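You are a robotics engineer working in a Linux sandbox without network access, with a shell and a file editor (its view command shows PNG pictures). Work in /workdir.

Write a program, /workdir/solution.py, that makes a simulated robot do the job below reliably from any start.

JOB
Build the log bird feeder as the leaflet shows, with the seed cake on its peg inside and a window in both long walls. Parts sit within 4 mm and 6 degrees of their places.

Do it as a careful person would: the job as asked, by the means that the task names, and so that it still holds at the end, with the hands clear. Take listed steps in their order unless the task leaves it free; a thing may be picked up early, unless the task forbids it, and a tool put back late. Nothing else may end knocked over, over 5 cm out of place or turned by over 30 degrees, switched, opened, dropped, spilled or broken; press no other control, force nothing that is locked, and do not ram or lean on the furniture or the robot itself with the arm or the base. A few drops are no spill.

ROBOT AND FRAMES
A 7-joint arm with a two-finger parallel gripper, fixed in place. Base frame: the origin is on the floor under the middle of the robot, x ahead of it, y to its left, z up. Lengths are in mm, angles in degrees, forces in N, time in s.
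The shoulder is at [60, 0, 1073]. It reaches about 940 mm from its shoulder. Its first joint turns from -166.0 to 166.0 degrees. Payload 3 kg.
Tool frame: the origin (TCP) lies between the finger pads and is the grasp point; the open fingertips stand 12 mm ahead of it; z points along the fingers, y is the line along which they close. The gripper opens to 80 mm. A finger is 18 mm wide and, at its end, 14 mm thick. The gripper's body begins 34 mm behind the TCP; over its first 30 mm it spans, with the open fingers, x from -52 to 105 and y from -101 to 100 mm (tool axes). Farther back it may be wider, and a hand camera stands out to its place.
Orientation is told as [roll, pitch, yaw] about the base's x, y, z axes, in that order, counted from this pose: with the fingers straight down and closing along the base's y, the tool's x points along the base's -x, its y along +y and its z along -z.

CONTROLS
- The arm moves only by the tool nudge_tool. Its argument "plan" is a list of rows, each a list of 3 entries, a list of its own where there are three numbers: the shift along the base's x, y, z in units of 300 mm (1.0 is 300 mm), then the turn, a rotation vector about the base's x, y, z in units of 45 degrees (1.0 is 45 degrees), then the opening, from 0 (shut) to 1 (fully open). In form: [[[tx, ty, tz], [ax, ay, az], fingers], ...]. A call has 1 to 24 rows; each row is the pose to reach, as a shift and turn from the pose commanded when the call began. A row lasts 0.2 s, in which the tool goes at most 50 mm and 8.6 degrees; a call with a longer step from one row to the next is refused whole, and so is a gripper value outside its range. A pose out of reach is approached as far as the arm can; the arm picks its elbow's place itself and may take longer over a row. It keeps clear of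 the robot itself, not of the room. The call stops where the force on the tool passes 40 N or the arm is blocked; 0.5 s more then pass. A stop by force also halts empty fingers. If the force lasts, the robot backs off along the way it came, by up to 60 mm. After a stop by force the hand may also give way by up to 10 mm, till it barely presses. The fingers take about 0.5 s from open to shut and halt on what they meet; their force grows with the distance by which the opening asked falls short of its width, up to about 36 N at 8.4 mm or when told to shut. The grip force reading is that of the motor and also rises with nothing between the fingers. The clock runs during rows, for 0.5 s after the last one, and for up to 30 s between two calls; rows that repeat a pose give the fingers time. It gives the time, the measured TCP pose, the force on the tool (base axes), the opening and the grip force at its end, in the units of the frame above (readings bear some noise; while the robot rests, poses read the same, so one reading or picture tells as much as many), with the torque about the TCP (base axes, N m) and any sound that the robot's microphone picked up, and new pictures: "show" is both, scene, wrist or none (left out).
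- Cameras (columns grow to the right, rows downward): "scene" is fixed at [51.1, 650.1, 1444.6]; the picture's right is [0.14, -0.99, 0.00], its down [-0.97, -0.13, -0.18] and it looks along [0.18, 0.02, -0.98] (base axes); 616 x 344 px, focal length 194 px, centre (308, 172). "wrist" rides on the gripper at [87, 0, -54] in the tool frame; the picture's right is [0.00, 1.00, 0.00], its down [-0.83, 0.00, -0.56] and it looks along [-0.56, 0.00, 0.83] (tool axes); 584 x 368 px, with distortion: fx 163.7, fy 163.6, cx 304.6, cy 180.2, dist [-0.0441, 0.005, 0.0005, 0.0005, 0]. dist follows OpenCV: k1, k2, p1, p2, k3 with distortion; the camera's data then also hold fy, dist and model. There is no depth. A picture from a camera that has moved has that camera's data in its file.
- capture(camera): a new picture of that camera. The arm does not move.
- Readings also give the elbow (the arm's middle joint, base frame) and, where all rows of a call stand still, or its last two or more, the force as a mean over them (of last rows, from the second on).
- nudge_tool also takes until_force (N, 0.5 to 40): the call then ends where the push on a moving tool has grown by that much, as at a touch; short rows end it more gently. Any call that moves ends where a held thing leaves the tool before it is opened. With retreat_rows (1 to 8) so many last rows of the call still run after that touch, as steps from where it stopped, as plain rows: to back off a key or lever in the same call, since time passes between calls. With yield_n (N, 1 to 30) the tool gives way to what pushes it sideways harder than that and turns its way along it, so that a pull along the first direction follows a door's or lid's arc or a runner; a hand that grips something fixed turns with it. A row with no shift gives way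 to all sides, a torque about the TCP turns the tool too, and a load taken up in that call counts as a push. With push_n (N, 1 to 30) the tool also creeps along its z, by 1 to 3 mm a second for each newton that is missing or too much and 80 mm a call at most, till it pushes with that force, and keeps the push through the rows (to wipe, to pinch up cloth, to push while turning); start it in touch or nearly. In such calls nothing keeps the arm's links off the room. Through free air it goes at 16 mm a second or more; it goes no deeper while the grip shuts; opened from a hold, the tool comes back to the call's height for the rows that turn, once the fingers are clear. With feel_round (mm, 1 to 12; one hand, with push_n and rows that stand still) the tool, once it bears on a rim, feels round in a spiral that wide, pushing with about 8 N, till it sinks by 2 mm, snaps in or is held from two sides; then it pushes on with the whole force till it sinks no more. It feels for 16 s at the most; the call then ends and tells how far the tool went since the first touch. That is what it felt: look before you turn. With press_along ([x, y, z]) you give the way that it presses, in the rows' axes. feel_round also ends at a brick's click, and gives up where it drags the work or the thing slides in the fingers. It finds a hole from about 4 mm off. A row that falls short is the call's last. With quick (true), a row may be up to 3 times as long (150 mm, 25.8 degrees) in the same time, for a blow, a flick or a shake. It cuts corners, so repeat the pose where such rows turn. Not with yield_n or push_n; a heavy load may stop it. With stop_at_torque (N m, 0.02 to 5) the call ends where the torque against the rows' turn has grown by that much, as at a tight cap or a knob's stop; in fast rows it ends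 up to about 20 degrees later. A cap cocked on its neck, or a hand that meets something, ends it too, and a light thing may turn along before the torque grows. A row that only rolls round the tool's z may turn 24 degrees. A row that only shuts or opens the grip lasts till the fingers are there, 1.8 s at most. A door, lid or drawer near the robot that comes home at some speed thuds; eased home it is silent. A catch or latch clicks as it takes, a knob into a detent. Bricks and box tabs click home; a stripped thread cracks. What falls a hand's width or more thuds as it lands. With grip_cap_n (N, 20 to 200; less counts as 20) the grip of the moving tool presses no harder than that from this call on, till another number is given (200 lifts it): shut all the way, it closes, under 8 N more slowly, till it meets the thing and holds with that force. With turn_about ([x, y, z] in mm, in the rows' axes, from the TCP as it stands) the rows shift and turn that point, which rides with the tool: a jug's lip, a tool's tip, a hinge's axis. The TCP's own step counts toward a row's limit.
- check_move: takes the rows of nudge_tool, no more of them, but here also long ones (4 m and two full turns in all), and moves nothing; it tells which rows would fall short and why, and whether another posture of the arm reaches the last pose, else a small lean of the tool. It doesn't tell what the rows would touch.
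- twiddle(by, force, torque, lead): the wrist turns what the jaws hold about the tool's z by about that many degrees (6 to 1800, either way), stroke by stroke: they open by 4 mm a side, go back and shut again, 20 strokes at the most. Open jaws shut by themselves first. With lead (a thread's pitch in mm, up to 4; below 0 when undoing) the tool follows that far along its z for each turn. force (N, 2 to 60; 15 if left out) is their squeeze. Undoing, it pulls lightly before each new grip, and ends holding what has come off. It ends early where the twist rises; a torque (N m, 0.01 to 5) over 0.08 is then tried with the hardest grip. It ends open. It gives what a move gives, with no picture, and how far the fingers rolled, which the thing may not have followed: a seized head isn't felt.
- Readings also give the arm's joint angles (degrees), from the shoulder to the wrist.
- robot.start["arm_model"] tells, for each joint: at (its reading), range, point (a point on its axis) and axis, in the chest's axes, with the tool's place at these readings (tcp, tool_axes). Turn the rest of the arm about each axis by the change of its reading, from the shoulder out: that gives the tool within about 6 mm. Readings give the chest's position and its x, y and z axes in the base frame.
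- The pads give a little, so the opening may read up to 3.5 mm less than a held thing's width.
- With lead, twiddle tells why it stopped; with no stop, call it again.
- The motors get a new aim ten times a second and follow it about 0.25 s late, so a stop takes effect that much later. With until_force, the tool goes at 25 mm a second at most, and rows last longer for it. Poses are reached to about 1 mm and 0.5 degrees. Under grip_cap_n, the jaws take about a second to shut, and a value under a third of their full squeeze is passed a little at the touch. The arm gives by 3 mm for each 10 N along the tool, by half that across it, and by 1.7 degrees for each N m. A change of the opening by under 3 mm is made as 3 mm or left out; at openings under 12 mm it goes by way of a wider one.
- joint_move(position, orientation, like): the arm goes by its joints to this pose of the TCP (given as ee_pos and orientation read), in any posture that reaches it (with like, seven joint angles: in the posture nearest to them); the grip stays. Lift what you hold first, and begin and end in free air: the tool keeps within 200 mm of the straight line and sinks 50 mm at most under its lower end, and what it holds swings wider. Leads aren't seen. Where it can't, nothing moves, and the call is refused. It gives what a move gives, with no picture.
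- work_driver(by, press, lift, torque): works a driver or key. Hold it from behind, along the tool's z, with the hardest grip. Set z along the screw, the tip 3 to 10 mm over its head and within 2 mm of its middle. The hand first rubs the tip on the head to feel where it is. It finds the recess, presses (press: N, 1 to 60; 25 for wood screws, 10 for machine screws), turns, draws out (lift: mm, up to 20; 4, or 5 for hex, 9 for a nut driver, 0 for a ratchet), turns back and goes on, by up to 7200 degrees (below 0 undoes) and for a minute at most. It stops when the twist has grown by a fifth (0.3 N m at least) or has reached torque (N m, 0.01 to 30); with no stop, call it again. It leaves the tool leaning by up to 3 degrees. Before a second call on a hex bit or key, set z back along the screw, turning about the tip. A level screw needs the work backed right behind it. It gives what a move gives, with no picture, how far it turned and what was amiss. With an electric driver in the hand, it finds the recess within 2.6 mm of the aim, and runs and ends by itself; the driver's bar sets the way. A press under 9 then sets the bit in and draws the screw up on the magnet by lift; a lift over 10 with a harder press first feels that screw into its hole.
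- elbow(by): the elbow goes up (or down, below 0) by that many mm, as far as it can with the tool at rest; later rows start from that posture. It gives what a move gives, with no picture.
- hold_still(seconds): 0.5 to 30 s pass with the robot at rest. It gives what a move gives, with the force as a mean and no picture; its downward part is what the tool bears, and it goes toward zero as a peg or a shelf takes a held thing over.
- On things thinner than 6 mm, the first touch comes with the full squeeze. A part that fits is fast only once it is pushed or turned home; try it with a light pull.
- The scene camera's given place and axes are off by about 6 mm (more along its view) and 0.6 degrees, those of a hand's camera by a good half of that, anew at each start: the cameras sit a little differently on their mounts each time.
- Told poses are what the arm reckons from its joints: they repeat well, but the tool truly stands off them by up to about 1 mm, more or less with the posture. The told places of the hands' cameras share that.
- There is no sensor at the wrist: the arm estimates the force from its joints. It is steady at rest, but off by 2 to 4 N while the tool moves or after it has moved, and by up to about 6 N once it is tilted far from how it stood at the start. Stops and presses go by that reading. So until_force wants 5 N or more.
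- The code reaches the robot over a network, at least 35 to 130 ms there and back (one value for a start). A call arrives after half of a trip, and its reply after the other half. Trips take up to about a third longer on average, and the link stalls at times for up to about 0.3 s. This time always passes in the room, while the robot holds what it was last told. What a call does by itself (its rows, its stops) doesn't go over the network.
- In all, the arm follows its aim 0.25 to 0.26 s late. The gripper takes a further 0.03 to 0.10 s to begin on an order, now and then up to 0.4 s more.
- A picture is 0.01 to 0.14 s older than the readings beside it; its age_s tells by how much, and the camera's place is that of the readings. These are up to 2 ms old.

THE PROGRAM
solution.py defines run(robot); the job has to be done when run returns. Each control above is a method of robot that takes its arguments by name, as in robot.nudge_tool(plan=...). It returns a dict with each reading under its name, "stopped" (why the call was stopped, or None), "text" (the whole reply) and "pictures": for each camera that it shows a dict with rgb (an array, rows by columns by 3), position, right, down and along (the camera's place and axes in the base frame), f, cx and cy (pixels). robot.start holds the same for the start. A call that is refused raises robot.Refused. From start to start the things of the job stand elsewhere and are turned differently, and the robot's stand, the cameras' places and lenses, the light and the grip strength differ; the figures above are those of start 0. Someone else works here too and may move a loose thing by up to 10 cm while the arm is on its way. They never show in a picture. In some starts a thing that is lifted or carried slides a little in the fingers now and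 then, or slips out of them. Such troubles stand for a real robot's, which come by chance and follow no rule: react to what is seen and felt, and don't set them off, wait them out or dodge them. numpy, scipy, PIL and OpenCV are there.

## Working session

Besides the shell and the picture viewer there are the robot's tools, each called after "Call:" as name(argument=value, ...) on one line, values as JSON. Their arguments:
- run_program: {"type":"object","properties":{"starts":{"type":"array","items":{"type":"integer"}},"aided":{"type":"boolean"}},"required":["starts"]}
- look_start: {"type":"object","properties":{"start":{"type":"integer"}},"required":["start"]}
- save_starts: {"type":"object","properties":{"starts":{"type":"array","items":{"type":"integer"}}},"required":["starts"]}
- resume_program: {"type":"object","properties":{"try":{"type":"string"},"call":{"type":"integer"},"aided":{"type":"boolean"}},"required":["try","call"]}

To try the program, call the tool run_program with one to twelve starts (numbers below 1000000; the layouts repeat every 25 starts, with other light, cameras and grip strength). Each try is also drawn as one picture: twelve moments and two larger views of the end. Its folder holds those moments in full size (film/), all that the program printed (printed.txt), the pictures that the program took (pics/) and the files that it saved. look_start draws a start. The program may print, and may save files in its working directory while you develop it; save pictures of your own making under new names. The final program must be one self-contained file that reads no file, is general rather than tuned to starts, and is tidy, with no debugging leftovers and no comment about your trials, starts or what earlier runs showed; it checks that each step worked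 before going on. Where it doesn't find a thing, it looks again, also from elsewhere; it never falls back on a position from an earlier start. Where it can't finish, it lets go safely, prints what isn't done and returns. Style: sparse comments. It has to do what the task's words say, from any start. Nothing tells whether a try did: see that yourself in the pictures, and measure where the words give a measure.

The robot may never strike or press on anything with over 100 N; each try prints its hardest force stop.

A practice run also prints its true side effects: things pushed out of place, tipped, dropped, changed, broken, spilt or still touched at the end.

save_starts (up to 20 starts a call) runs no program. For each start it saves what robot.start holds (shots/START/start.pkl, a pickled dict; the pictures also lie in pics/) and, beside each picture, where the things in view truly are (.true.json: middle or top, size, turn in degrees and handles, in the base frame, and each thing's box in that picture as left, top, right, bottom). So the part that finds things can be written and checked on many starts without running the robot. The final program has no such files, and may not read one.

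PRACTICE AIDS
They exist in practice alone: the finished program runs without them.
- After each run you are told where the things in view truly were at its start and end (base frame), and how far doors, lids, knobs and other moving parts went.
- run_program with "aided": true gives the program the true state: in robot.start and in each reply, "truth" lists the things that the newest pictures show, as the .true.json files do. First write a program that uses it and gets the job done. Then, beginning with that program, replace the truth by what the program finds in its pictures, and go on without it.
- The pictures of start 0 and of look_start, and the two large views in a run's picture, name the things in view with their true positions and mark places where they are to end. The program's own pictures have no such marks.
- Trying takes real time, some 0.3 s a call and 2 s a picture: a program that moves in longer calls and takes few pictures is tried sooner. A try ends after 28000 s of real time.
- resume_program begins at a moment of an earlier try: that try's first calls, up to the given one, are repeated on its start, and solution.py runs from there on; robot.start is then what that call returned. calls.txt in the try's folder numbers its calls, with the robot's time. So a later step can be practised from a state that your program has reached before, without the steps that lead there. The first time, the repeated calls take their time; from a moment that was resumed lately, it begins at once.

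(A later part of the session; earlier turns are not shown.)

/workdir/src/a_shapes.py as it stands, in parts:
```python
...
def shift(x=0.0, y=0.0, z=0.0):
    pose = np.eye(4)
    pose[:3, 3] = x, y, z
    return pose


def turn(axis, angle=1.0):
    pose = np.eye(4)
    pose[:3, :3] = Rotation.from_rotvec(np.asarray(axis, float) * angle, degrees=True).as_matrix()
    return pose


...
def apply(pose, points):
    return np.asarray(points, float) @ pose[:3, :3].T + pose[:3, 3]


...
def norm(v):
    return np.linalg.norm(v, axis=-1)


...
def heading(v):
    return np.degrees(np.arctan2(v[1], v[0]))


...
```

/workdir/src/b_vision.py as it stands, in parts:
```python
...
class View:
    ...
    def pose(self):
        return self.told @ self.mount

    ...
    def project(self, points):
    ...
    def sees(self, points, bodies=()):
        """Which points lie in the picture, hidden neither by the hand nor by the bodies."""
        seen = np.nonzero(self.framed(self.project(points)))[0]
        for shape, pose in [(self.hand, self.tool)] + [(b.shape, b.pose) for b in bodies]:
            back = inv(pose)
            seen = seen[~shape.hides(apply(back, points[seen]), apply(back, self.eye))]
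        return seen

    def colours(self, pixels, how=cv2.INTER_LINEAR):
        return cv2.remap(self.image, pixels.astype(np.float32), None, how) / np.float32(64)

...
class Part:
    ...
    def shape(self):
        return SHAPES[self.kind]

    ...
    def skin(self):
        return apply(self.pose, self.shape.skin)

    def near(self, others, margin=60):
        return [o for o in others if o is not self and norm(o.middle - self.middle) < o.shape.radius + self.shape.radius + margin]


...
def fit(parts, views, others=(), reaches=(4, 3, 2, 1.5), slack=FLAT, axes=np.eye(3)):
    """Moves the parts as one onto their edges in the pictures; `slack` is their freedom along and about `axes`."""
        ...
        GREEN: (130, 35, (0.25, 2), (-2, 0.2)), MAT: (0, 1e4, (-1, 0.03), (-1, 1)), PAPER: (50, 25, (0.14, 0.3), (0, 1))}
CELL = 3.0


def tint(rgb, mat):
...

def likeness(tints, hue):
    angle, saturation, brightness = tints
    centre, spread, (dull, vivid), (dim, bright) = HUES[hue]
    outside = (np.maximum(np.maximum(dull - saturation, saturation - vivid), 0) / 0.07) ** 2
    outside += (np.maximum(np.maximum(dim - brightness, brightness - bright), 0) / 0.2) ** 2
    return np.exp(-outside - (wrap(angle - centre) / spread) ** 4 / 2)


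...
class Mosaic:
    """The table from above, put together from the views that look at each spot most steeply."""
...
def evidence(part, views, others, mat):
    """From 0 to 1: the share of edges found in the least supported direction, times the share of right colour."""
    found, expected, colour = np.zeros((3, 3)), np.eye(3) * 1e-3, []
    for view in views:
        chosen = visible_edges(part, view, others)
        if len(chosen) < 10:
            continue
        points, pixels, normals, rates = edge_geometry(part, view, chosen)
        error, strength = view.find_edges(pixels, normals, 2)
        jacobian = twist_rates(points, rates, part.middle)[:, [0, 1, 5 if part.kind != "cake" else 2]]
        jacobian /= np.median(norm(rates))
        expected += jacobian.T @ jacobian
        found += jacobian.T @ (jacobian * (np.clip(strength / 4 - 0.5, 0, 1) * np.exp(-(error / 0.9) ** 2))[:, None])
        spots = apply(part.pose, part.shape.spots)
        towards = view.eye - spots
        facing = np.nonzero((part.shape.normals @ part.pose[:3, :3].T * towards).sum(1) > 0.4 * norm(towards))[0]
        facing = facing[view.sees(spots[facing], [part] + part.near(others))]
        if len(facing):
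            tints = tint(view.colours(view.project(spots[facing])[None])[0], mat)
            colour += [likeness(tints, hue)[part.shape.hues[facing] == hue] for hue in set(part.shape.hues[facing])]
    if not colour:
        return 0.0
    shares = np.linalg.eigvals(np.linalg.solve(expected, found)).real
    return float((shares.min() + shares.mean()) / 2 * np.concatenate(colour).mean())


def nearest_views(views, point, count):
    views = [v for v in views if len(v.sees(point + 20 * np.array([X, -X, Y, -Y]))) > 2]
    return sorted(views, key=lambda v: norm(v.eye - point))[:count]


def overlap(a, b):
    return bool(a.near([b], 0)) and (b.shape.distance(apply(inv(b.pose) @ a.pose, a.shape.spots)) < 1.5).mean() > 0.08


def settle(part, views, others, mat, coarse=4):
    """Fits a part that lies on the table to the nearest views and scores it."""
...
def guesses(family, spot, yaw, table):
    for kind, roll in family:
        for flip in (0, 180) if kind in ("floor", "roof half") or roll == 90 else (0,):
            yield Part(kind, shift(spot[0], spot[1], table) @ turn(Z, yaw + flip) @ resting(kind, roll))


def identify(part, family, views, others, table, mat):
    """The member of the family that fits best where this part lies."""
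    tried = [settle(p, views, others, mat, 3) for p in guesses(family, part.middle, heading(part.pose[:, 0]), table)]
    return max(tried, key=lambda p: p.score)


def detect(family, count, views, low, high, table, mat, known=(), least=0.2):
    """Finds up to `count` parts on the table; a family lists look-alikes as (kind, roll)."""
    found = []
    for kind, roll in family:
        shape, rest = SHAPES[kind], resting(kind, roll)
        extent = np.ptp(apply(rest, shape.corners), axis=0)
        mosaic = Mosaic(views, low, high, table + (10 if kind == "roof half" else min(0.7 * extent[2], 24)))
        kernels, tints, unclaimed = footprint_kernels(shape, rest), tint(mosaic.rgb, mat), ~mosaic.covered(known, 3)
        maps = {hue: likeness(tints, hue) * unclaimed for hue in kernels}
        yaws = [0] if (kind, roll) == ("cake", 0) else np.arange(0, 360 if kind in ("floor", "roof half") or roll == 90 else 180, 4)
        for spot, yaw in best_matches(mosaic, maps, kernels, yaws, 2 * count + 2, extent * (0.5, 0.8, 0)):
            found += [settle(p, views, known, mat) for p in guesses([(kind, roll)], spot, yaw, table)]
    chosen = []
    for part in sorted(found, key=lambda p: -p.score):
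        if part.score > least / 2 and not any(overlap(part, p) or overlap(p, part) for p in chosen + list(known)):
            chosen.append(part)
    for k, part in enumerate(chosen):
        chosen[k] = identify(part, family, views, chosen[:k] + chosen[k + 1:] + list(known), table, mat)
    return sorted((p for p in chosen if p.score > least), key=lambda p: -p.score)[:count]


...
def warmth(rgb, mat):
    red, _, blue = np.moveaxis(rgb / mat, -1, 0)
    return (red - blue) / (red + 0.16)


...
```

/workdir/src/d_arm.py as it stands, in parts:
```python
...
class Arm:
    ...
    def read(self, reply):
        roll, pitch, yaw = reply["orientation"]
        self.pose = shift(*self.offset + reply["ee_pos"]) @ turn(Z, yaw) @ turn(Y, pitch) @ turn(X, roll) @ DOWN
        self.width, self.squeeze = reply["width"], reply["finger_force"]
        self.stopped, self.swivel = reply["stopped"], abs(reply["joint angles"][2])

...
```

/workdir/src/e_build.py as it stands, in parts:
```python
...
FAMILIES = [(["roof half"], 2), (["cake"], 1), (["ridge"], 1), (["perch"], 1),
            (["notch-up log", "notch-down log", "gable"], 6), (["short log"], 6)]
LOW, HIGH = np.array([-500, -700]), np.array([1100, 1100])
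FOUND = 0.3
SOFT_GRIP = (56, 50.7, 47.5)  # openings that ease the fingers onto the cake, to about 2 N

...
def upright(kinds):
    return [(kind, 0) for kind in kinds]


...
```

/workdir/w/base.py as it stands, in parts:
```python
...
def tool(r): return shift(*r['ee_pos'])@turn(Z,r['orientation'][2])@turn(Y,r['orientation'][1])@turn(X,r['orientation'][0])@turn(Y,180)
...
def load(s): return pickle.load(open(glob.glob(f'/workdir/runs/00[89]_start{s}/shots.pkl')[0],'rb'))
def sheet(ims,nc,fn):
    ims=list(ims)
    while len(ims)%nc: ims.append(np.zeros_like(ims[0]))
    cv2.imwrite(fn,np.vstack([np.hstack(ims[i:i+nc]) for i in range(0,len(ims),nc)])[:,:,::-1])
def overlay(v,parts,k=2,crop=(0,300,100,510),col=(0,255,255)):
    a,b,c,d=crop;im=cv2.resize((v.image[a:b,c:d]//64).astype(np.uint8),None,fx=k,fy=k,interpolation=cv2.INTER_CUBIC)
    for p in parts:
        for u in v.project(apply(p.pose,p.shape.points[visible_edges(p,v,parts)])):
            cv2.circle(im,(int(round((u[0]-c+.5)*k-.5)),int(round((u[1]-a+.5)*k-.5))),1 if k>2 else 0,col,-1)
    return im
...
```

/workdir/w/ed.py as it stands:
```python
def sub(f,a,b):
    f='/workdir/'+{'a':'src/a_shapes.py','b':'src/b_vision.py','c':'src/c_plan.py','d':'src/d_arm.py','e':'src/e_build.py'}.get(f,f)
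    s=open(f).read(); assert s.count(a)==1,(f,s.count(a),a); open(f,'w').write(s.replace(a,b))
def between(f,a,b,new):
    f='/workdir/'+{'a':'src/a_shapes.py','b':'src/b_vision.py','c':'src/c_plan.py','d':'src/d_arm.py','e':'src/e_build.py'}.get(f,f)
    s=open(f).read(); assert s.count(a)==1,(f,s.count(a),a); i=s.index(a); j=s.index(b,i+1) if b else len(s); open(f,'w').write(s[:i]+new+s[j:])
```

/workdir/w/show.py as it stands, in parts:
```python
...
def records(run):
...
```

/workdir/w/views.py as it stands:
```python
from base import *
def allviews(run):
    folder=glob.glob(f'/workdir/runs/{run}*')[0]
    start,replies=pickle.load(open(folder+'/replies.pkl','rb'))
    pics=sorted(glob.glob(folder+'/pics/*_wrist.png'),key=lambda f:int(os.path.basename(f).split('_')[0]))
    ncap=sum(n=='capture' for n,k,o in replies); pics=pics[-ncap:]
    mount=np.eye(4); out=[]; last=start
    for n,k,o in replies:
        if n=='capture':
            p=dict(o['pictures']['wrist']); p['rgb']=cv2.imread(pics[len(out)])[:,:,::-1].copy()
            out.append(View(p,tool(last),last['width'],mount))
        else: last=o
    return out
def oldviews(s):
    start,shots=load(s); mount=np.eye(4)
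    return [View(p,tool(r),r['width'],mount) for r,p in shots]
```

View /workdir/w/a.png

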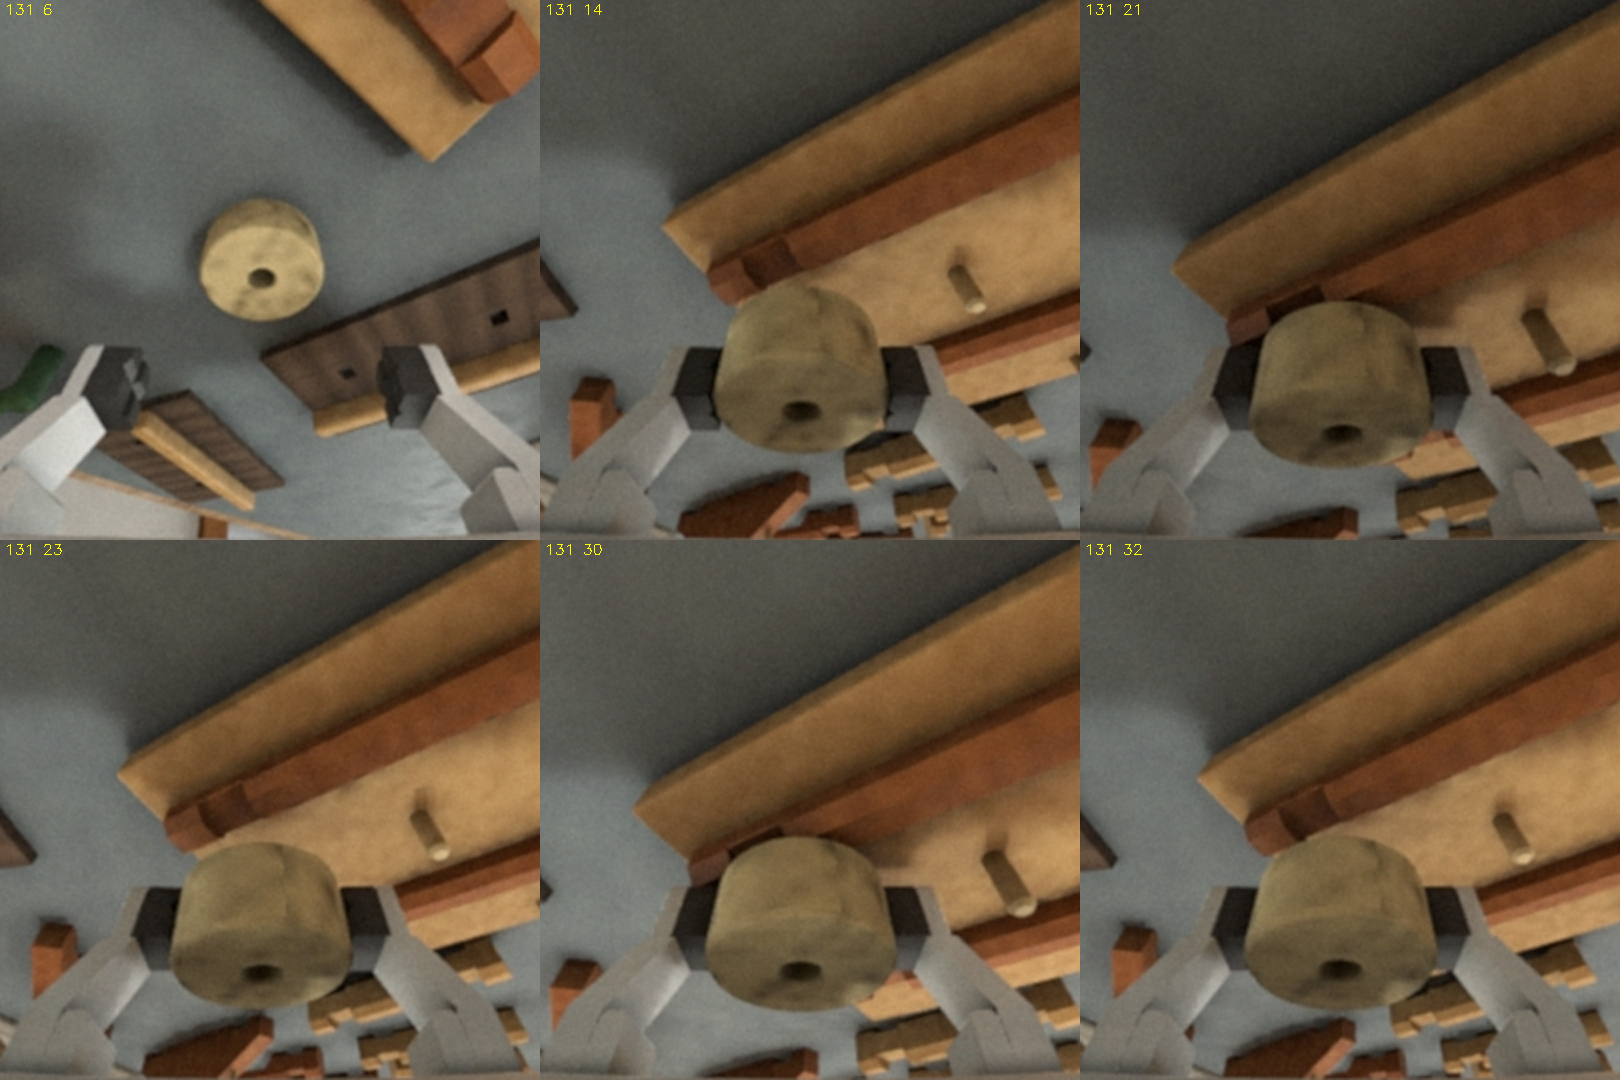

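```bash
cd /workdir/w; export OMP_NUM_THREADS=1; python3 show.py 029_start131 | cut -c1-300; C=0,330,60,520 K=1.6 N=2 python3 show.py 029_start131 0 1; cat ../runs/029_start131/printed.txt | head; grep -n "survey" ../runs/026_start131/log.txt | cut -c1-200
```

```text
0 there cake | 1 held cake | 2 slot cake | 3 held cake | 4 held cake | 5 slot cake | 6 held cake | 7 held cake | 8 slot cake | 9 held cake | 10 held cake | 11 slot cake | 12 held cake | 13 held cake | 14 slot cake | 15 held cake | 16 held cake | 17 slot cake | 18 held cake | 19 held cake | 20 slot c
Not finished: no cake was found
real 505 s, 36 pictures
2:  67  102  276 survey z 740.01 [ 2.62 -0.76  3.33  0.11  0.03  0.3 ] floor [374.49 346.13 757.26] -131.1 roof ha:72 roof ha:65 cake:48 ridge:78 perch:70 notch-u:68 notch-d:63 notch-u:59 notch-d:57 g
```

View /workdir/w/a.png

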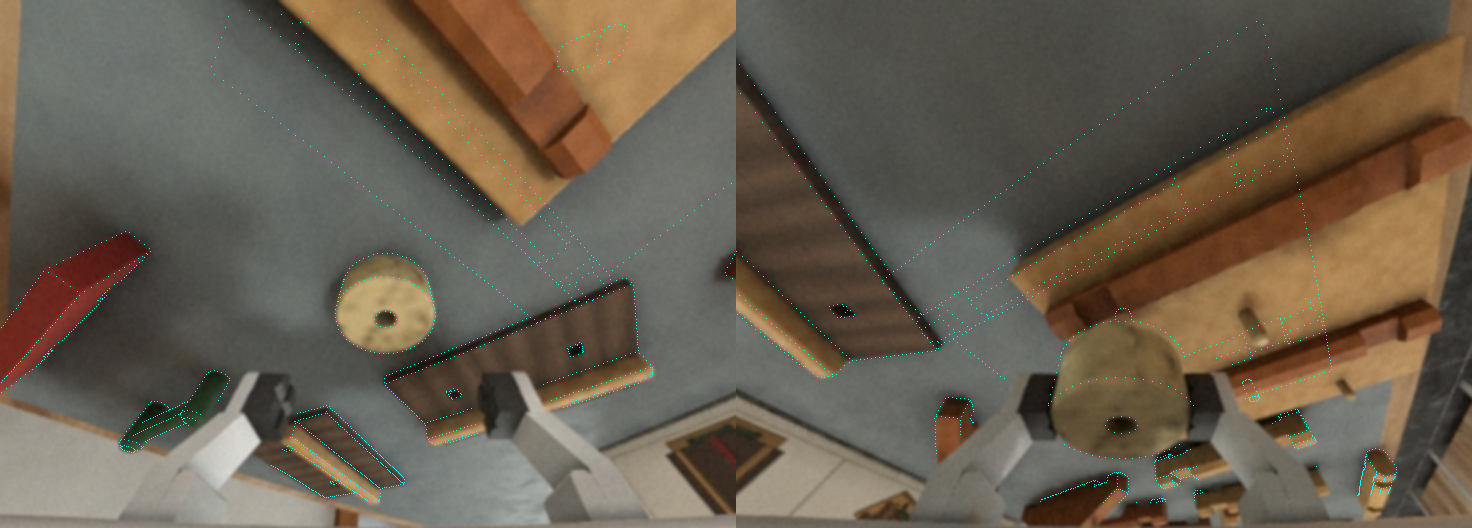

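```bash
cd /workdir/w; export OMP_NUM_THREADS=1; python3 - <<'E'
from ed import *
sub('b','''def likeness(tints, hue):''','''def likeness(tints, hue, shade=0.0):''')
sub('b','''np.maximum(dim - brightness, brightness - bright)''','''np.maximum(dim - shade - brightness, brightness - bright)''')
sub('b','''likeness(tints, hue)[part.shape.hues''','''likeness(tints, hue, SHADE)[part.shape.hues''')
sub('b','''CELL = 3.0
''','''CELL = 3.0
SHADE = 0.8
''')
E
cat > ev1.py <<'E'
from show import *
import show, collections
rng=np.random.default_rng(0); R=collections.defaultdict(list)
import base
for run in sys.argv[1:]:
    rec,get=records(run)
    for i,r in enumerate(rec):
        if r['tag'] not in('held','there','seated','slot'): continue
        r,v,P=get(i); roles=[w for _,_,w in r['parts']]
        me=[p for p,w in zip(P,roles) if w=='me']; house=[p for p,w in zip(P,roles) if w=='house']
        def ev(p):
            out=[]
            for sh in (0,0.8):
                base.SHADE=sh; out.append(evidence(p,[v],[q for q in P if q is not p],r['mat']))
            return out
        if r['tag']=='slot':
            R['floor'].append(ev(house[0]))
            M=shift(*rng.uniform(20,100)*turn(Z,rng.uniform(0,360))[:3,0]); c=house[0].middle; M=M@shift(*c)@turn(Z,rng.uniform(-15,15))@shift(*-c)
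            for p in house: p.pose=M@p.pose
            fit(house,[v],[p for p in P if p not in house],(6,4,2.5,1.5),(3,3,0.3,1e-3,1e-3,2)); R['floor moved'].append(ev(house[0]))
        elif me: R[r['tag']+' '+me[0].kind[-3:]].append(ev(me[0]))
for k in sorted(R):
    a=np.array(R[k]); print('%-12s'%k,len(a),np.percentile(a[:,0],[0,5,25,50,95,100]),np.percentile(a[:,1],[0,5,25,50,95,100]))
E
time python3 ev1.py 026_start113 026_start125 026_start142 026_start143 026_start134 026_start144 026_start129
```

```text
floor        208 [0.   0.05 0.22 0.37 0.73 0.8 ] [0.   0.17 0.34 0.49 0.77 0.81]
floor moved  208 [0.   0.   0.01 0.02 0.07 0.11] [0.   0.   0.01 0.03 0.08 0.13]
held ake     8 [0.05 0.08 0.13 0.15 0.24 0.26] [0.13 0.13 0.14 0.17 0.24 0.26]
held alf     8 [0.54 0.54 0.56 0.59 0.69 0.72] [0.56 0.56 0.58 0.61 0.7  0.72]
held ble     17 [0.32 0.39 0.47 0.52 0.73 0.77] [0.35 0.4  0.48 0.53 0.75 0.77]
held dge     4 [0.53 0.54 0.58 0.65 0.7  0.7 ] [0.53 0.54 0.58 0.65 0.7  0.7 ]
held log     69 [0.26 0.35 0.55 0.62 0.75 0.85] [0.35 0.53 0.63 0.68 0.82 0.85]
held rch     16 [0.5  0.5  0.53 0.63 0.79 0.81] [0.5  0.5  0.53 0.63 0.79 0.81]
seated ake   8 [0.19 0.2  0.26 0.41 0.55 0.56] [0.24 0.25 0.29 0.48 0.59 0.59]
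seated alf   8 [0.59 0.6  0.62 0.66 0.71 0.73] [0.59 0.6  0.62 0.66 0.71 0.73]
seated ble   11 [0.15 0.29 0.46 0.52 0.66 0.71] [0.16 0.3  0.48 0.53 0.7  0.74]
seated dge   4 [0.64 0.64 0.66 0.7  0.75 0.76] [0.64 0.64 0.66 0.7  0.75 0.76]
seated log   67 [0.44 0.59 0.63 0.67 0.81 0.85] [0.46 0.6  0.65 0.69 0.82 0.85]
seated rch   6 [0.47 0.47 0.49 0.52 0.62 0.63] [0.47 0.47 0.49 0.52 0.62 0.63]
there ake    12 [0.45 0.47 0.53 0.56 0.64 0.64] [0.49 0.5  0.54 0.56 0.65 0.65]
there alf    8 [0.63 0.64 0.71 0.74 0.81 0.83] [0.63 0.64 0.71 0.74 0.82 0.84]
there ble    21 [0.17 0.41 0.58 0.62 0.71 0.73] [0.17 0.48 0.58 0.62 0.72 0.76]
there dge    4 [0.69 0.7  0.76 0.79 0.88 0.9 ] [0.69 0.7  0.76 0.79 0.88 0.9 ]
there log    80 [0.   0.64 0.73 0.78 0.85 0.87] [0.   0.68 0.74 0.79 0.86 0.88]
there rch    16 [0.6  0.64 0.66 0.73 0.83 0.84] [0.6  0.64 0.66 0.73 0.83 0.84]
real	0m26.127s
user	0m25.855s
sys	0m0.216s
```

```bash
cd /workdir/w; export OMP_NUM_THREADS=1; cat > bench.py <<'E'
from views import *
import sys,types,collections
m=types.ModuleType("sol"); m.__dict__.update(globals()); sys.modules["sol"]=m
def survey_data(run):
    folder=glob.glob(f'/workdir/runs/{run}*')[0]
    st=pickle.load(open(folder+'/cp_0.pkl','rb')); start,replies=pickle.load(open(folder+'/replies.pkl','rb'))
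    log=open(folder+'/log.txt').read().split('\n'); n=st['calls']
    for l in log:
        if ' SEARCH ' in l: n=min(n,int(l.split()[0]))
    V=allviews(run)[:sum(x[0]=='capture' for x in replies[:n])]; V[0].mount[:]=st['arm']['mount']
    return st,V
if __name__=='__main__':
  for run in sys.argv[1:]:
    st,V=survey_data(run); sc=st['scene']; t0=time.time()
    far=[v for v in V if v.tool[2,3]>1050]; first=V[:len(far)+5]
    kinds,count=FAMILIES[4]
    known=[sc.floor]+[p for p in sc.loose if p.kind not in kinds and p.kind!='short log']
    D=detect(upright(kinds),count+1,first,LOW,HIGH,sc.table,st['mat'],known,0.25)
    a=' '.join('%s:%.0f'%(p.kind[:7][-2:],100*p.score) for p in D)
    for k,p in enumerate(D): D[k]=identify(p,upright(kinds),V,known+D[:k]+D[k+1:],sc.table,st['mat'])
    c=collections.Counter(p.kind for p in sorted(D,key=lambda p:-p.score)[:6] if p.score>0.3)
    print(run,len(V),'OK ' if sorted(c.values())==[2,2,2] else 'BAD',a,'|',' '.join('%s:%.0f'%(p.kind[:7][-2:],100*p.score) for p in D),'%.0fs'%(time.time()-t0),flush=True)
E
ls -d ../runs/02[456]_*/cp_0.pkl | cut -d/ -f3 > runs.txt; (head -12 runs.txt | xargs python3 bench.py > o1.txt 2>&1 &  tail -n +13 runs.txt | xargs python3 bench.py > o2.txt 2>&1; wait); cat o1.txt o2.txt
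```

```text
024_start101 26 OK  -d:75 le:70 le:69 -u:60 -u:59 -d:53 -d:39 | -d:62 le:62 le:66 -u:62 -u:64 -d:58 -u:32 5s
024_start102 28 OK  le:63 -d:61 -u:59 -d:57 le:55 -u:53 -d:42 | le:65 -d:69 -u:62 -d:72 le:62 -u:62 -d:42 6s
024_start103 26 OK  -u:65 le:65 -u:58 -d:57 le:53 -d:49 -d:42 | -u:68 le:61 -u:67 -d:66 le:47 -d:65 -d:32 5s
024_start107 26 BAD -d:73 -d:69 le:67 -u:59 -u:51 -d:42 le:30 | -d:68 -d:68 le:63 -u:69 -u:56 -u:37 le:33 5s
024_start108 26 OK  le:67 -u:61 le:54 -d:54 -u:53 -d:52 -d:44 | le:64 -u:68 le:59 -d:62 -u:55 -d:75 -d:41 5s
024_start110 27 OK  le:69 -d:65 -u:54 le:52 -u:50 -d:50 -d:42 | le:63 -d:63 -u:58 le:51 -u:54 -d:48 -d:39 5s
024_start111 26 BAD -d:71 -d:65 le:60 -u:58 -u:54 -d:43 | -d:66 -d:62 le:54 -u:66 -u:63 -d:21 5s
024_start112 27 OK  -d:67 le:62 le:62 -u:59 -u:54 -d:51 -d:37 | -d:63 le:67 le:62 -u:67 -u:66 -d:65 -d:34 5s
024_start113 27 BAD -u:67 -u:65 le:64 -d:62 -d:50 -d:44 le:29 | -u:72 -u:68 le:66 -d:68 -d:76 -d:43 le:43 5s
026_start107 27 BAD -d:76 -d:71 le:68 -u:58 -u:53 -u:41 | -d:69 -d:70 le:62 -u:72 -u:63 -u:28 5s
026_start113 27 OK  -u:70 -d:65 -u:65 le:65 -d:64 le:64 -d:43 | -u:74 -d:78 -u:73 le:61 -d:70 le:67 -d:41 5s
026_start125 26 OK  -d:71 -d:66 -u:66 le:57 -u:57 le:50 -d:38 | -d:70 -d:66 -u:73 le:52 -u:66 le:49 -u:26 5s
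026_start129 27 OK  -u:66 -d:64 -u:63 -d:61 le:58 le:31 -u:30 | -u:70 -d:71 -u:67 -d:68 le:58 le:30 -d:26 5s
026_start130 27 BAD -d:71 -d:71 le:67 le:60 -u:57 -u:42 -d:39 | -d:70 -d:68 le:67 le:65 -u:68 -u:23 -d:32 6s
026_start131 32 OK  -u:58 -u:57 -d:55 le:51 -d:48 le:45 -d:39 | -u:68 -u:62 -d:64 le:54 -d:59 le:57 -d:23 6s
026_start134 26 OK  -d:70 -u:64 -u:61 -d:60 le:59 le:55 -d:44 | -d:64 -u:68 -u:69 -d:72 le:59 le:55 -d:31 5s
026_start141 25 OK  -d:65 le:62 -u:56 -u:56 le:56 -d:47 -d:36 | -d:53 le:60 -u:58 -u:62 le:53 -d:57 -d:42 5s
026_start142 26 OK  -d:67 -u:66 -u:62 -d:61 le:59 -d:43 le:41 | -d:65 -u:73 -u:61 -d:70 le:59 -d:28 le:58 5s
026_start143 26 BAD le:65 -d:52 -d:50 -u:48 le:42 -d:42 -d:39 | le:62 -d:70 -d:68 -u:63 le:58 -u:23 -d:32 6s
026_start144 25 BAD -d:71 -d:68 le:66 -u:65 -u:55 -d:45 | -d:65 -d:68 le:66 -u:66 -u:62 -d:34 5s
026_start146 25 BAD -d:72 -d:64 le:60 -u:57 -u:56 -d:47 | -d:71 -d:58 le:60 -u:71 -u:54 -d:29 5s
```

```bash
cd /workdir/w; export OMP_NUM_THREADS=1; cat > g1.py <<'E'
from bench import *
ims=[]
for run in sys.argv[1:]:
    st,V=survey_data(run); sc=st['scene']
    far=[v for v in V if v.tool[2,3]>1050]; first=V[:len(far)+5]
    kinds,count=FAMILIES[4]
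    known=[sc.floor]+[p for p in sc.loose if p.kind not in kinds and p.kind!='short log']
    D=detect(upright(kinds),count+1,first,LOW,HIGH,sc.table,st['mat'],known,0.25)
    c=np.mean([p.middle for p in D],0)[:2]
    M=Mosaic(first,c-300,c+300,sc.table+24,1.2); im=np.clip(M.rgb*1.3,0,255).astype(np.uint8)
    for p in D:
        q=(apply(p.pose,p.shape.corners)[:,:2]-M.low)/M.cell; cv2.polylines(im,[cv2.convexHull(q.astype(np.int32))],True,(0,255,255),1)
        cv2.putText(im,'%s%.0f'%(p.kind[:7][-2:],100*p.score),tuple(q.mean(0).astype(int).tolist()),0,0.45,(255,255,0),1)
    cv2.putText(im,run,(4,14),0,0.5,(255,255,0),1); ims.append(im[:500,:500])
sheet(ims,3,'a.png')
E
python3 g1.py 026_start107 024_start111 026_start144 026_start146 026_start130 026_start143
```

```text
(no output)
```

View /workdir/w/a.png

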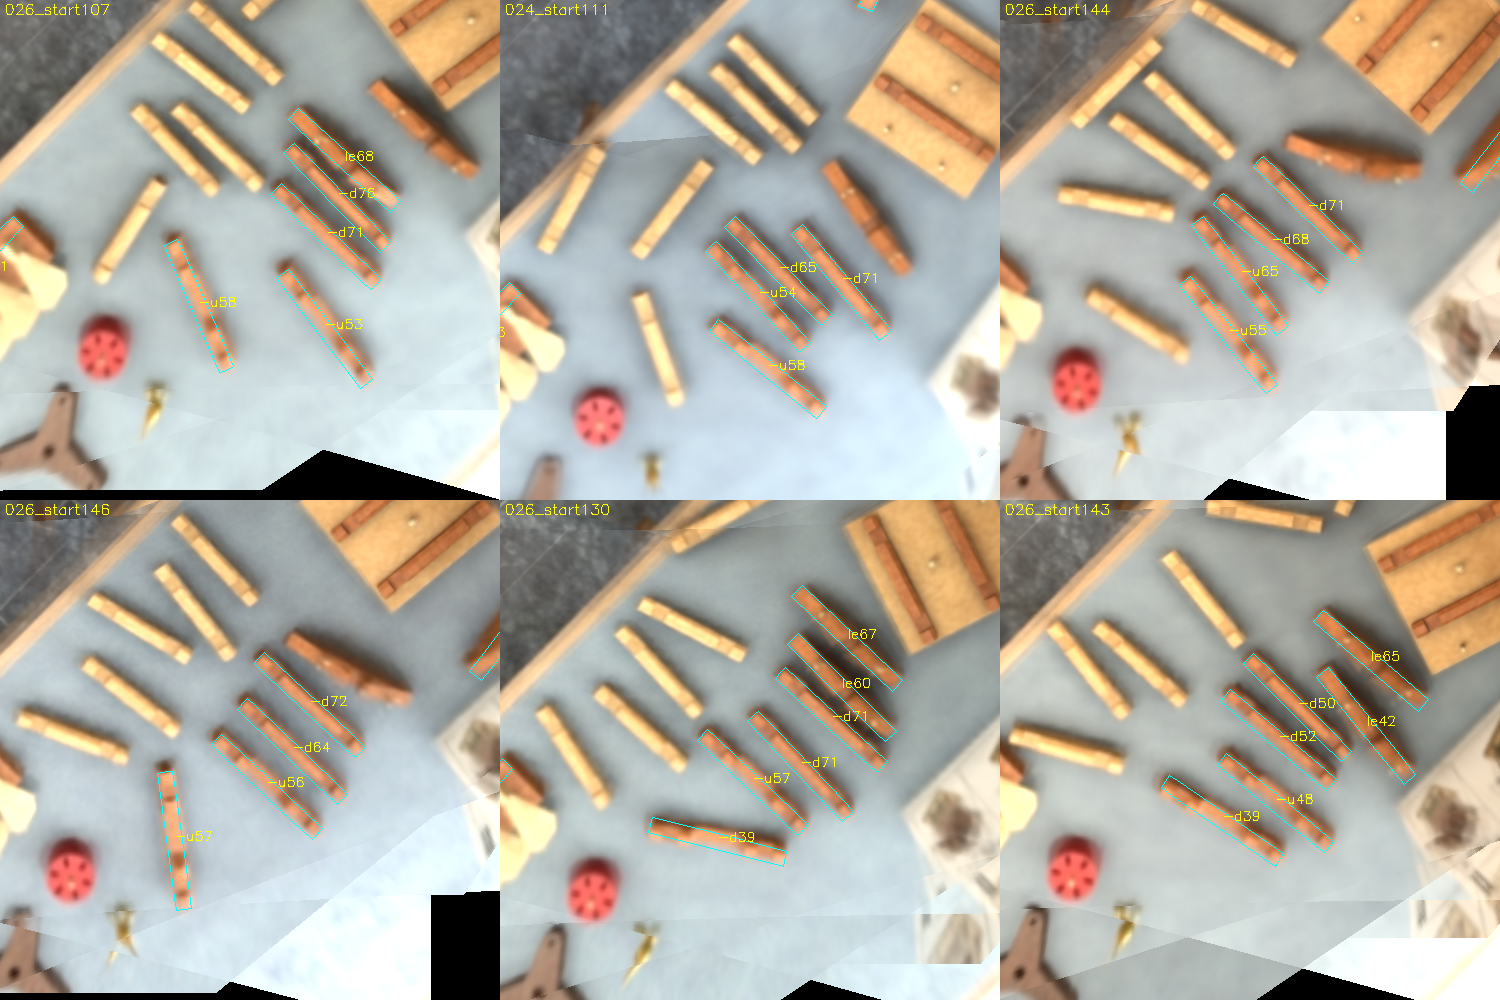

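```bash
cd /workdir/w; export OMP_NUM_THREADS=1; python3 - <<'E'
from ed import *
between('b','def identify(','def detect(','''def identify(part, family, views, others, table, mat):
    """The member of the family that fits best about where this part lies."""
    tried = []
    for nudge in ((0, 0), (0, 7), (0, -7), (10, 0), (-10, 0), (0, 13), (0, -13)):
        yaw = heading(part.pose[:, 0])
        tried += [settle(p, views, others, mat) for p in guesses(family, part.middle + turn(Z, yaw)[:3, :2] @ nudge, yaw, table)]
        best = max(tried, key=lambda p: p.score)
        if best.score > SURE:
            break
        part = best if best.score > FOUND else part
    return best


''')
sub('b','''SHADE = 0.8
''','''SHADE = 0.8
FOUND, SURE = 0.3, 0.55
''')
sub('e','''FOUND = 0.3
''','')
sub('b','''        if part.score > least / 2 and not any(''','''        if part.score > least / 5 and len(chosen) < count + 4 and not any(''')
sub('b','''        chosen[k] = identify(part, family, views, chosen[:k] + chosen[k + 1:] + list(known), table, mat)
    return sorted((p for p in chosen if p.score > least), key=lambda p: -p.score)[:count]''','''        others = [p for p in chosen if p is not part and p.score > FOUND] + list(known)
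        chosen[k] = identify(part, family, views, others, table, mat)
    return distinct([p for p in chosen if p.score > least], known)[:count]''')
between('b','''    chosen = []
    for part in sorted(found''','''    for k, part in enumerate(chosen)''','''    chosen = distinct([p for p in found if p.score > least / 5], known)[:count + 4]
''')
sub('b','''def detect(''','''def distinct(parts, known):
    """The best of the parts first, without those that stand in another's place."""
    kept = []
    for part in sorted(parts, key=lambda p: -p.score):
        if not any(overlap(part, p) or overlap(p, part) for p in [*kept, *known]):
            kept.append(part)
    return kept


def detect(''')
E
(head -12 runs.txt | xargs python3 bench.py > o1.txt 2>&1 &  tail -n +13 runs.txt | xargs python3 bench.py > o2.txt 2>&1; wait); cat o1.txt o2.txt
```

```text
024_start101 26 OK  -d:75 le:70 le:69 -u:61 -u:59 -d:53 -d:39 | -d:63 le:62 le:65 -u:62 -u:64 -d:58 -d:32 10s
024_start102 28 OK  le:63 -d:60 -u:59 -d:57 le:56 -u:53 -d:42 | le:64 -d:69 -u:62 -d:72 le:62 -u:62 -d:42 11s
024_start103 26 OK  -u:65 le:65 -u:58 -d:56 le:53 -d:49 -d:42 | -u:68 le:60 -u:67 -d:66 le:47 -d:66 -d:32 11s
024_start107 26 OK  -d:73 -d:69 le:67 -u:58 -u:50 -d:42 le:42 | -d:68 -d:68 le:63 -u:69 -u:57 -u:37 le:44 12s
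024_start108 26 OK  le:67 -u:61 -u:54 le:53 -d:52 -d:51 -d:44 | le:64 -u:69 -u:55 le:59 -d:63 -d:75 -d:40 13s
024_start110 27 OK  le:69 -d:65 -u:54 le:53 -u:51 -d:50 -d:42 | le:63 -d:62 -u:58 le:51 -u:53 -d:49 -d:37 15s
024_start111 26 OK  -d:71 le:66 -d:65 le:60 -u:57 -u:54 -d:43 | -d:66 le:59 -d:61 le:54 -u:66 -u:63 -d:21 10s
024_start112 27 OK  -d:67 le:62 le:62 -u:58 -u:54 -d:51 -d:36 | -d:63 le:67 le:63 -u:67 -u:65 -d:65 -d:33 10s
024_start113 27 BAD -u:67 -u:65 le:64 -d:62 -d:49 -d:43 le:30 | -u:72 -u:68 le:66 -d:68 -d:76 -d:42 le:41 11s
026_start107 27 OK  -d:76 -d:71 le:68 -u:58 -u:53 -u:41 le:36 | -d:69 -d:70 le:62 -u:72 -u:63 -u:29 le:63 11s
026_start113 27 OK  -u:69 -d:65 -u:65 le:65 le:64 -d:64 -d:43 | -u:75 -d:78 -u:73 le:61 le:67 -d:70 -d:41 10s
026_start125 26 OK  -d:71 -d:66 -u:65 le:57 -u:56 le:50 -d:37 | -d:70 -d:67 -u:73 le:52 -u:66 le:49 -d:26 12s
026_start129 27 OK  -u:66 -d:64 -u:63 -d:61 le:58 -u:32 -d:31 | -u:70 -d:71 -u:67 -d:68 le:58 -d:26 le:70 8s
026_start130 27 OK  -d:71 -d:71 le:67 -u:63 le:60 -u:57 -u:42 | -d:70 -d:68 le:67 -u:72 le:65 -u:69 -d:27 10s
026_start131 32 OK  -u:57 -u:56 -d:54 le:52 -d:49 le:47 -d:40 | -u:69 -u:62 -d:64 le:54 -d:59 le:58 -d:24 14s
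026_start134 26 OK  -d:70 -u:64 -u:61 -d:60 le:59 le:55 -d:45 | -d:64 -u:68 -u:68 -d:72 le:59 le:55 -d:31 12s
026_start141 25 OK  -d:65 le:61 -u:56 -u:56 le:56 -d:47 -d:36 | -d:53 le:60 -u:62 -u:58 le:53 -d:57 -d:40 12s
026_start142 26 OK  -d:67 -u:66 -u:62 -d:60 le:59 le:56 -d:43 | -d:65 -u:73 -u:61 -d:71 le:59 le:57 -u:26 10s
026_start143 26 OK  le:66 -d:52 -d:50 -u:46 le:43 -u:43 -d:42 | le:61 -d:70 -d:68 -u:63 le:58 -u:70 -d:32 13s
026_start144 25 OK  -d:70 -d:68 le:66 -u:65 -u:55 le:48 -d:45 | -d:65 -d:68 le:66 -u:66 -u:62 le:69 -d:34 10s
026_start146 25 OK  -d:69 -d:65 le:60 -u:57 -u:56 -u:47 le:42 | -d:72 -d:58 le:60 -u:71 -u:54 -d:28 le:69 11s
```

```bash
cd /workdir/w; export OMP_NUM_THREADS=1; cat > g2.py <<'E'
from bench import *
ims=[]
for run in sys.argv[1:]:
    st,V=survey_data(run); sc=st['scene']
    far=[v for v in V if v.tool[2,3]>1050]; first=V[:len(far)+5]
    kinds,count=FAMILIES[4]
    known=[sc.floor]+[p for p in sc.loose if p.kind not in kinds and p.kind!='short log']
    D=detect(upright(kinds),count+1,first,LOW,HIGH,sc.table,st['mat'],known,0.25)
    for k,p in enumerate(D): D[k]=identify(p,upright(kinds),V,known+D[:k]+D[k+1:],sc.table,st['mat'])
    for p in D:
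        if p.score<0.46:
            for v in nearest_views(V,p.middle,2):
                u=v.project(p.middle).astype(int); a=int(np.clip(u[1]-70,0,228)); c=int(np.clip(u[0]-90,0,404))
                im=overlay(v,[p],2.2,(a,a+140,c,c+180)).copy(); cv2.putText(im,'%s %s %.2f d%.0f'%(run[-3:],p.kind,p.score,norm(v.eye-p.middle)),(4,14),0,0.5,(255,255,0),1); ims.append(im)
sheet(ims,4,'a.png')
E
python3 g2.py 024_start113 024_start107 026_start141
```

```text
(no output)
```

View /workdir/w/a.png

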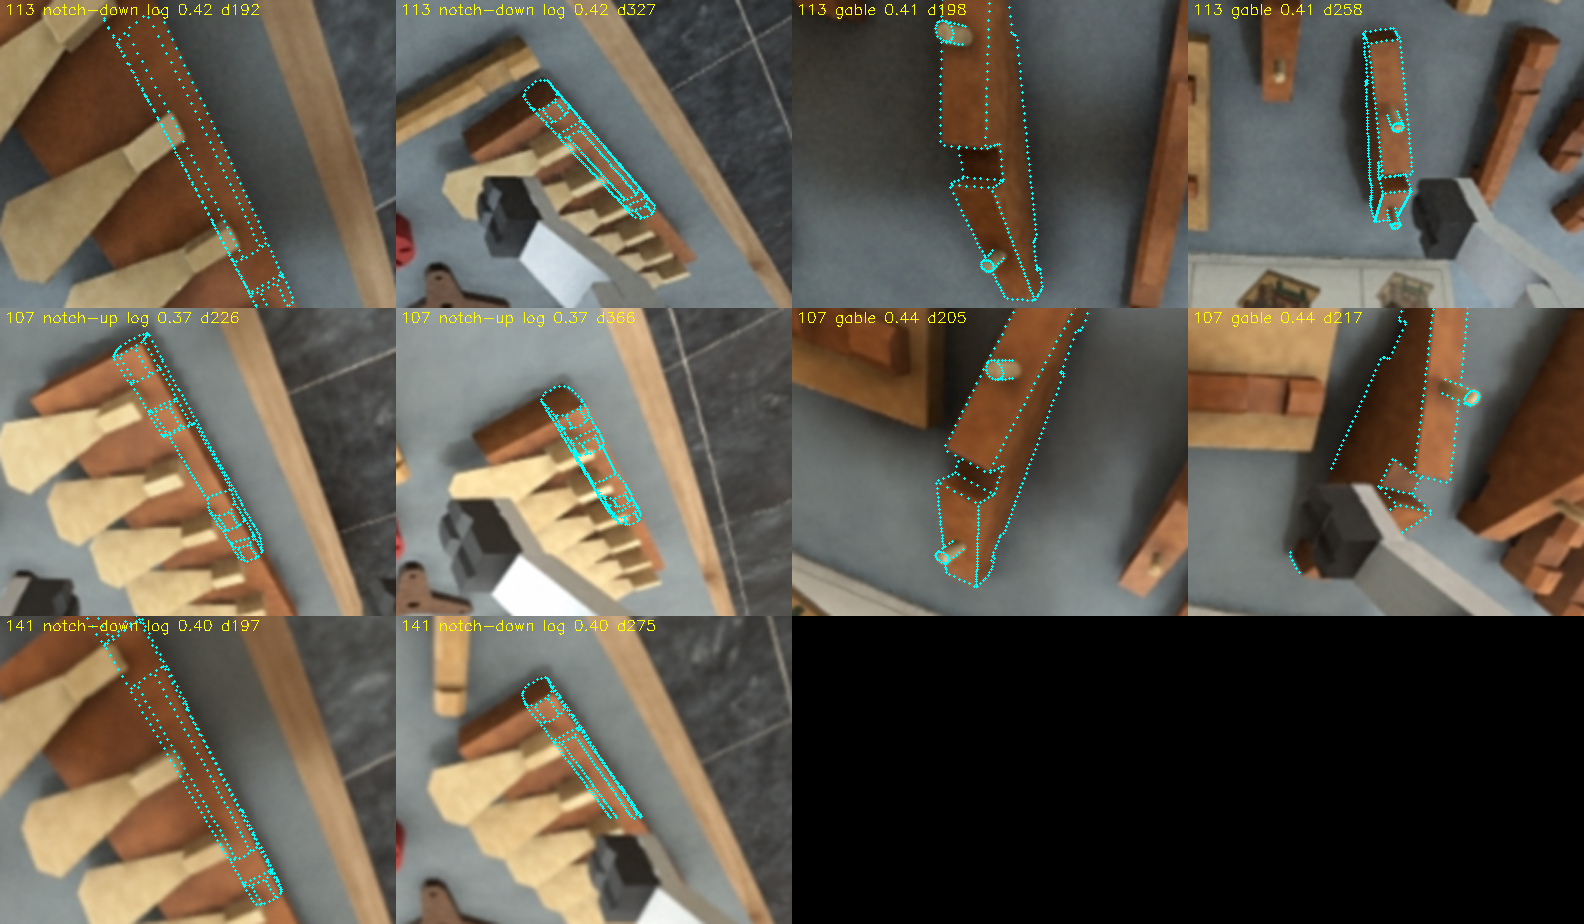

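```bash
cd /workdir/w; export OMP_NUM_THREADS=1; python3 - <<'E'
from ed import *
sub('b','''def identify(''','''def freedom(part, views, others, table, mat):
    """The share of the ground just round the part that shows no unknown wood."""
    outline = np.vstack([part.skin[::25] * (1, 1, 0) + (dx, dy, table) for dx in (-7, 7) for dy in (-7, 7)])
    pixels = [(view, view.project(outline[view.sees(outline, [part] + part.near(others))])) for view in nearest_views(views, part.middle, 3)]
    return np.concatenate([[1]] + [warmth(view.colours(seen[None])[0], mat) < 0.2 for view, seen in pixels if len(seen)]).mean()


def identify(''')
E
cat > g3.py <<'E'
from bench import *
for run in sys.argv[1:]:
    st,V=survey_data(run); sc=st['scene']
    far=[v for v in V if v.tool[2,3]>1050]; first=V[:len(far)+5]
    kinds,count=FAMILIES[4]
    known=[sc.floor]+[p for p in sc.loose if p.kind not in kinds and p.kind!='short log']; sh=[p for p in sc.loose if p.kind=='short log']
    D=detect(upright(kinds),count+1,first,LOW,HIGH,sc.table,st['mat'],known,0.25)
    print(run,' '.join('%.0f:%.0f/%.0f'%(100*p.score,100*freedom(p,first,known+[q for q in D if q is not p],sc.table,st['mat']),100*freedom(p,V,known+sh+[q for q in D if q is not p],sc.table,st['mat'])) for p in D),'|',' '.join('%.0f'%(100*freedom(p,V,D+known+[q for q in sh if q is not p],sc.table,st['mat'])) for p in sh),flush=True)
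E
(head -10 runs.txt | xargs python3 g3.py > o1.txt 2>&1 &  tail -n +11 runs.txt | xargs python3 g3.py > o2.txt 2>&1; wait); cat o1.txt o2.txt
```

```text
024_start101 75:72/84 70:65/68 69:87/90 61:78/98 59:87/91 53:83/89 39:58/55 | 91 84 77 95 86 94
024_start102 63:63/64 60:65/88 59:80/86 57:75/90 56:66/67 53:75/87 42:40/53 | 89 94 76 67 86 68
024_start103 65:89/89 65:75/72 58:86/95 56:71/69 53:47/69 49:79/81 42:35/35 | 79 83 89 82 77 79
024_start107 73:73/88 69:53/84 67:68/80 58:85/87 50:80/88 42:45/55 42:68/66 | 90 63 80 73 92 76
024_start108 67:56/57 61:84/89 54:85/94 53:88/87 52:73/81 51:75/85 44:58/47 | 63 78 89 92 78 80
024_start110 69:78/89 65:84/79 54:78/87 53:81/81 51:67/88 50:70/85 42:41/48 | 82 87 86 59 71 75
024_start111 71:74/83 66:67/79 65:80/86 60:90/86 57:83/91 54:73/88 43:52/35 | 88 58 85 54 79 60
024_start112 67:71/91 62:50/62 62:76/84 58:94/88 54:82/88 51:77/93 36:44/44 | 73 89 82 82 88 80
024_start113 67:89/92 65:92/95 64:64/77 62:80/90 49:80/87 43:42/44 30:78/83 | 88 87 72 67
026_start107 76:78/86 71:58/85 68:68/81 58:85/89 53:88/87 41:45/54 36:63/71 | 88 64 79 82 90 78
026_start113 69:84/90 65:71/81 65:88/88 65:80/81 64:59/74 64:81/87 43:45/48 | 88 79 82 74 75 75
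026_start125 71:54/81 66:70/79 65:82/92 57:47/62 56:75/86 50:52/54 37:46/48 | 85 70 66 86 72 77
026_start129 66:91/92 64:89/96 63:88/96 61:68/93 58:75/84 32:35/43 31:51/72 | 87 91 92 85 79 87
026_start130 71:85/90 71:81/85 67:63/63 63:92/89 60:45/64 57:75/84 42:48/48 | 83 93 76 70 89 61
026_start131 57:81/88 56:81/82 54:76/76 52:94/77 49:82/70 47:66/85 40:41/37 | 83 87 75 55 78 84
026_start134 70:85/85 64:85/92 61:80/89 60:83/87 59:54/54 55:27/27 45:39/37 | 89 87 79 67 84 88
026_start141 65:77/89 61:70/69 56:77/83 56:71/85 56:61/60 47:85/92 36:45/62 | 85 81 92 70 86 51
026_start142 67:82/88 66:83/92 62:90/94 60:72/90 59:54/70 56:54/79 43:43/40 | 87 84 93 84 90 94
026_start143 66:66/64 52:56/73 50:87/71 46:80/84 43:57/75 43:67/69 42:38/39 | 93 91 84 73 92 79
026_start144 70:68/88 68:72/82 66:96/96 65:60/82 55:75/82 48:80/87 45:51/54 | 88 92 81 38 74 75
026_start146 69:63/84 65:77/90 60:92/92 57:90/89 56:64/90 47:44/38 42:72/91 | 88 83 91 81 80 65
```

```bash
cd /workdir/w; export OMP_NUM_THREADS=1; python3 - <<'E'
from ed import *
sub('b','''for dx in (-7, 7) for dy in (-7, 7)])''','''for dx in (-10, 10) for dy in (-10, 10)])''')
sub('b','''[warmth(view.colours(seen[None])[0], mat) < 0.2 for''','''[warmth(view.colours(seen[None])[0], mat) < 0.42 for''')
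E
(head -6 runs.txt | xargs python3 g3.py > o1.txt 2>&1 &  tail -n 7 runs.txt | xargs python3 g3.py > o2.txt 2>&1; wait); cat o1.txt o2.txt
```

```text
024_start101 75:87/97 70:96/93 69:100/100 61:97/100 59:100/100 53:97/99 39:77/69 | 100 100 100 100 100 100
024_start102 63:100/98 60:86/100 59:100/100 57:96/100 56:94/98 53:100/100 42:67/78 | 100 100 100 100 100 100
024_start103 65:100/100 65:100/99 58:100/100 56:84/86 53:97/96 49:94/97 42:68/58 | 99 100 100 98 100 100
024_start107 73:94/100 69:85/95 67:99/99 58:100/100 50:100/100 42:67/73 42:96/93 | 100 100 100 100 100 100
024_start108 67:98/98 61:100/98 54:100/100 53:100/100 52:91/96 51:100/100 44:81/74 | 100 100 100 100 100 100
024_start110 69:100/100 65:100/94 54:100/100 53:100/97 51:91/100 50:96/100 42:75/77 | 99 100 100 97 100 99
026_start131 57:100/99 56:100/97 54:100/96 52:100/98 49:100/87 47:98/100 40:67/64 | 100 99 100 87 98 100
026_start134 70:98/99 64:100/99 61:100/100 60:97/99 59:86/86 55:92/92 45:72/68 | 100 100 100 100 100 99
026_start141 65:99/100 61:100/96 56:100/100 56:91/100 56:91/94 47:99/100 36:67/81 | 100 98 100 95 100 95
026_start142 67:98/99 66:100/99 62:100/99 60:98/100 59:95/96 56:94/96 43:64/64 | 100 100 100 99 100 100
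026_start143 66:99/100 52:80/92 50:100/99 46:98/99 43:93/98 43:96/90 42:65/71 | 100 100 100 100 100 100
026_start144 70:91/93 68:94/99 66:100/100 65:88/100 55:100/100 48:100/99 45:76/72 | 100 100 100 90 100 100
026_start146 69:94/98 65:96/100 60:99/99 57:100/100 56:100/100 47:77/74 42:99/98 | 100 100 100 99 100 94
```

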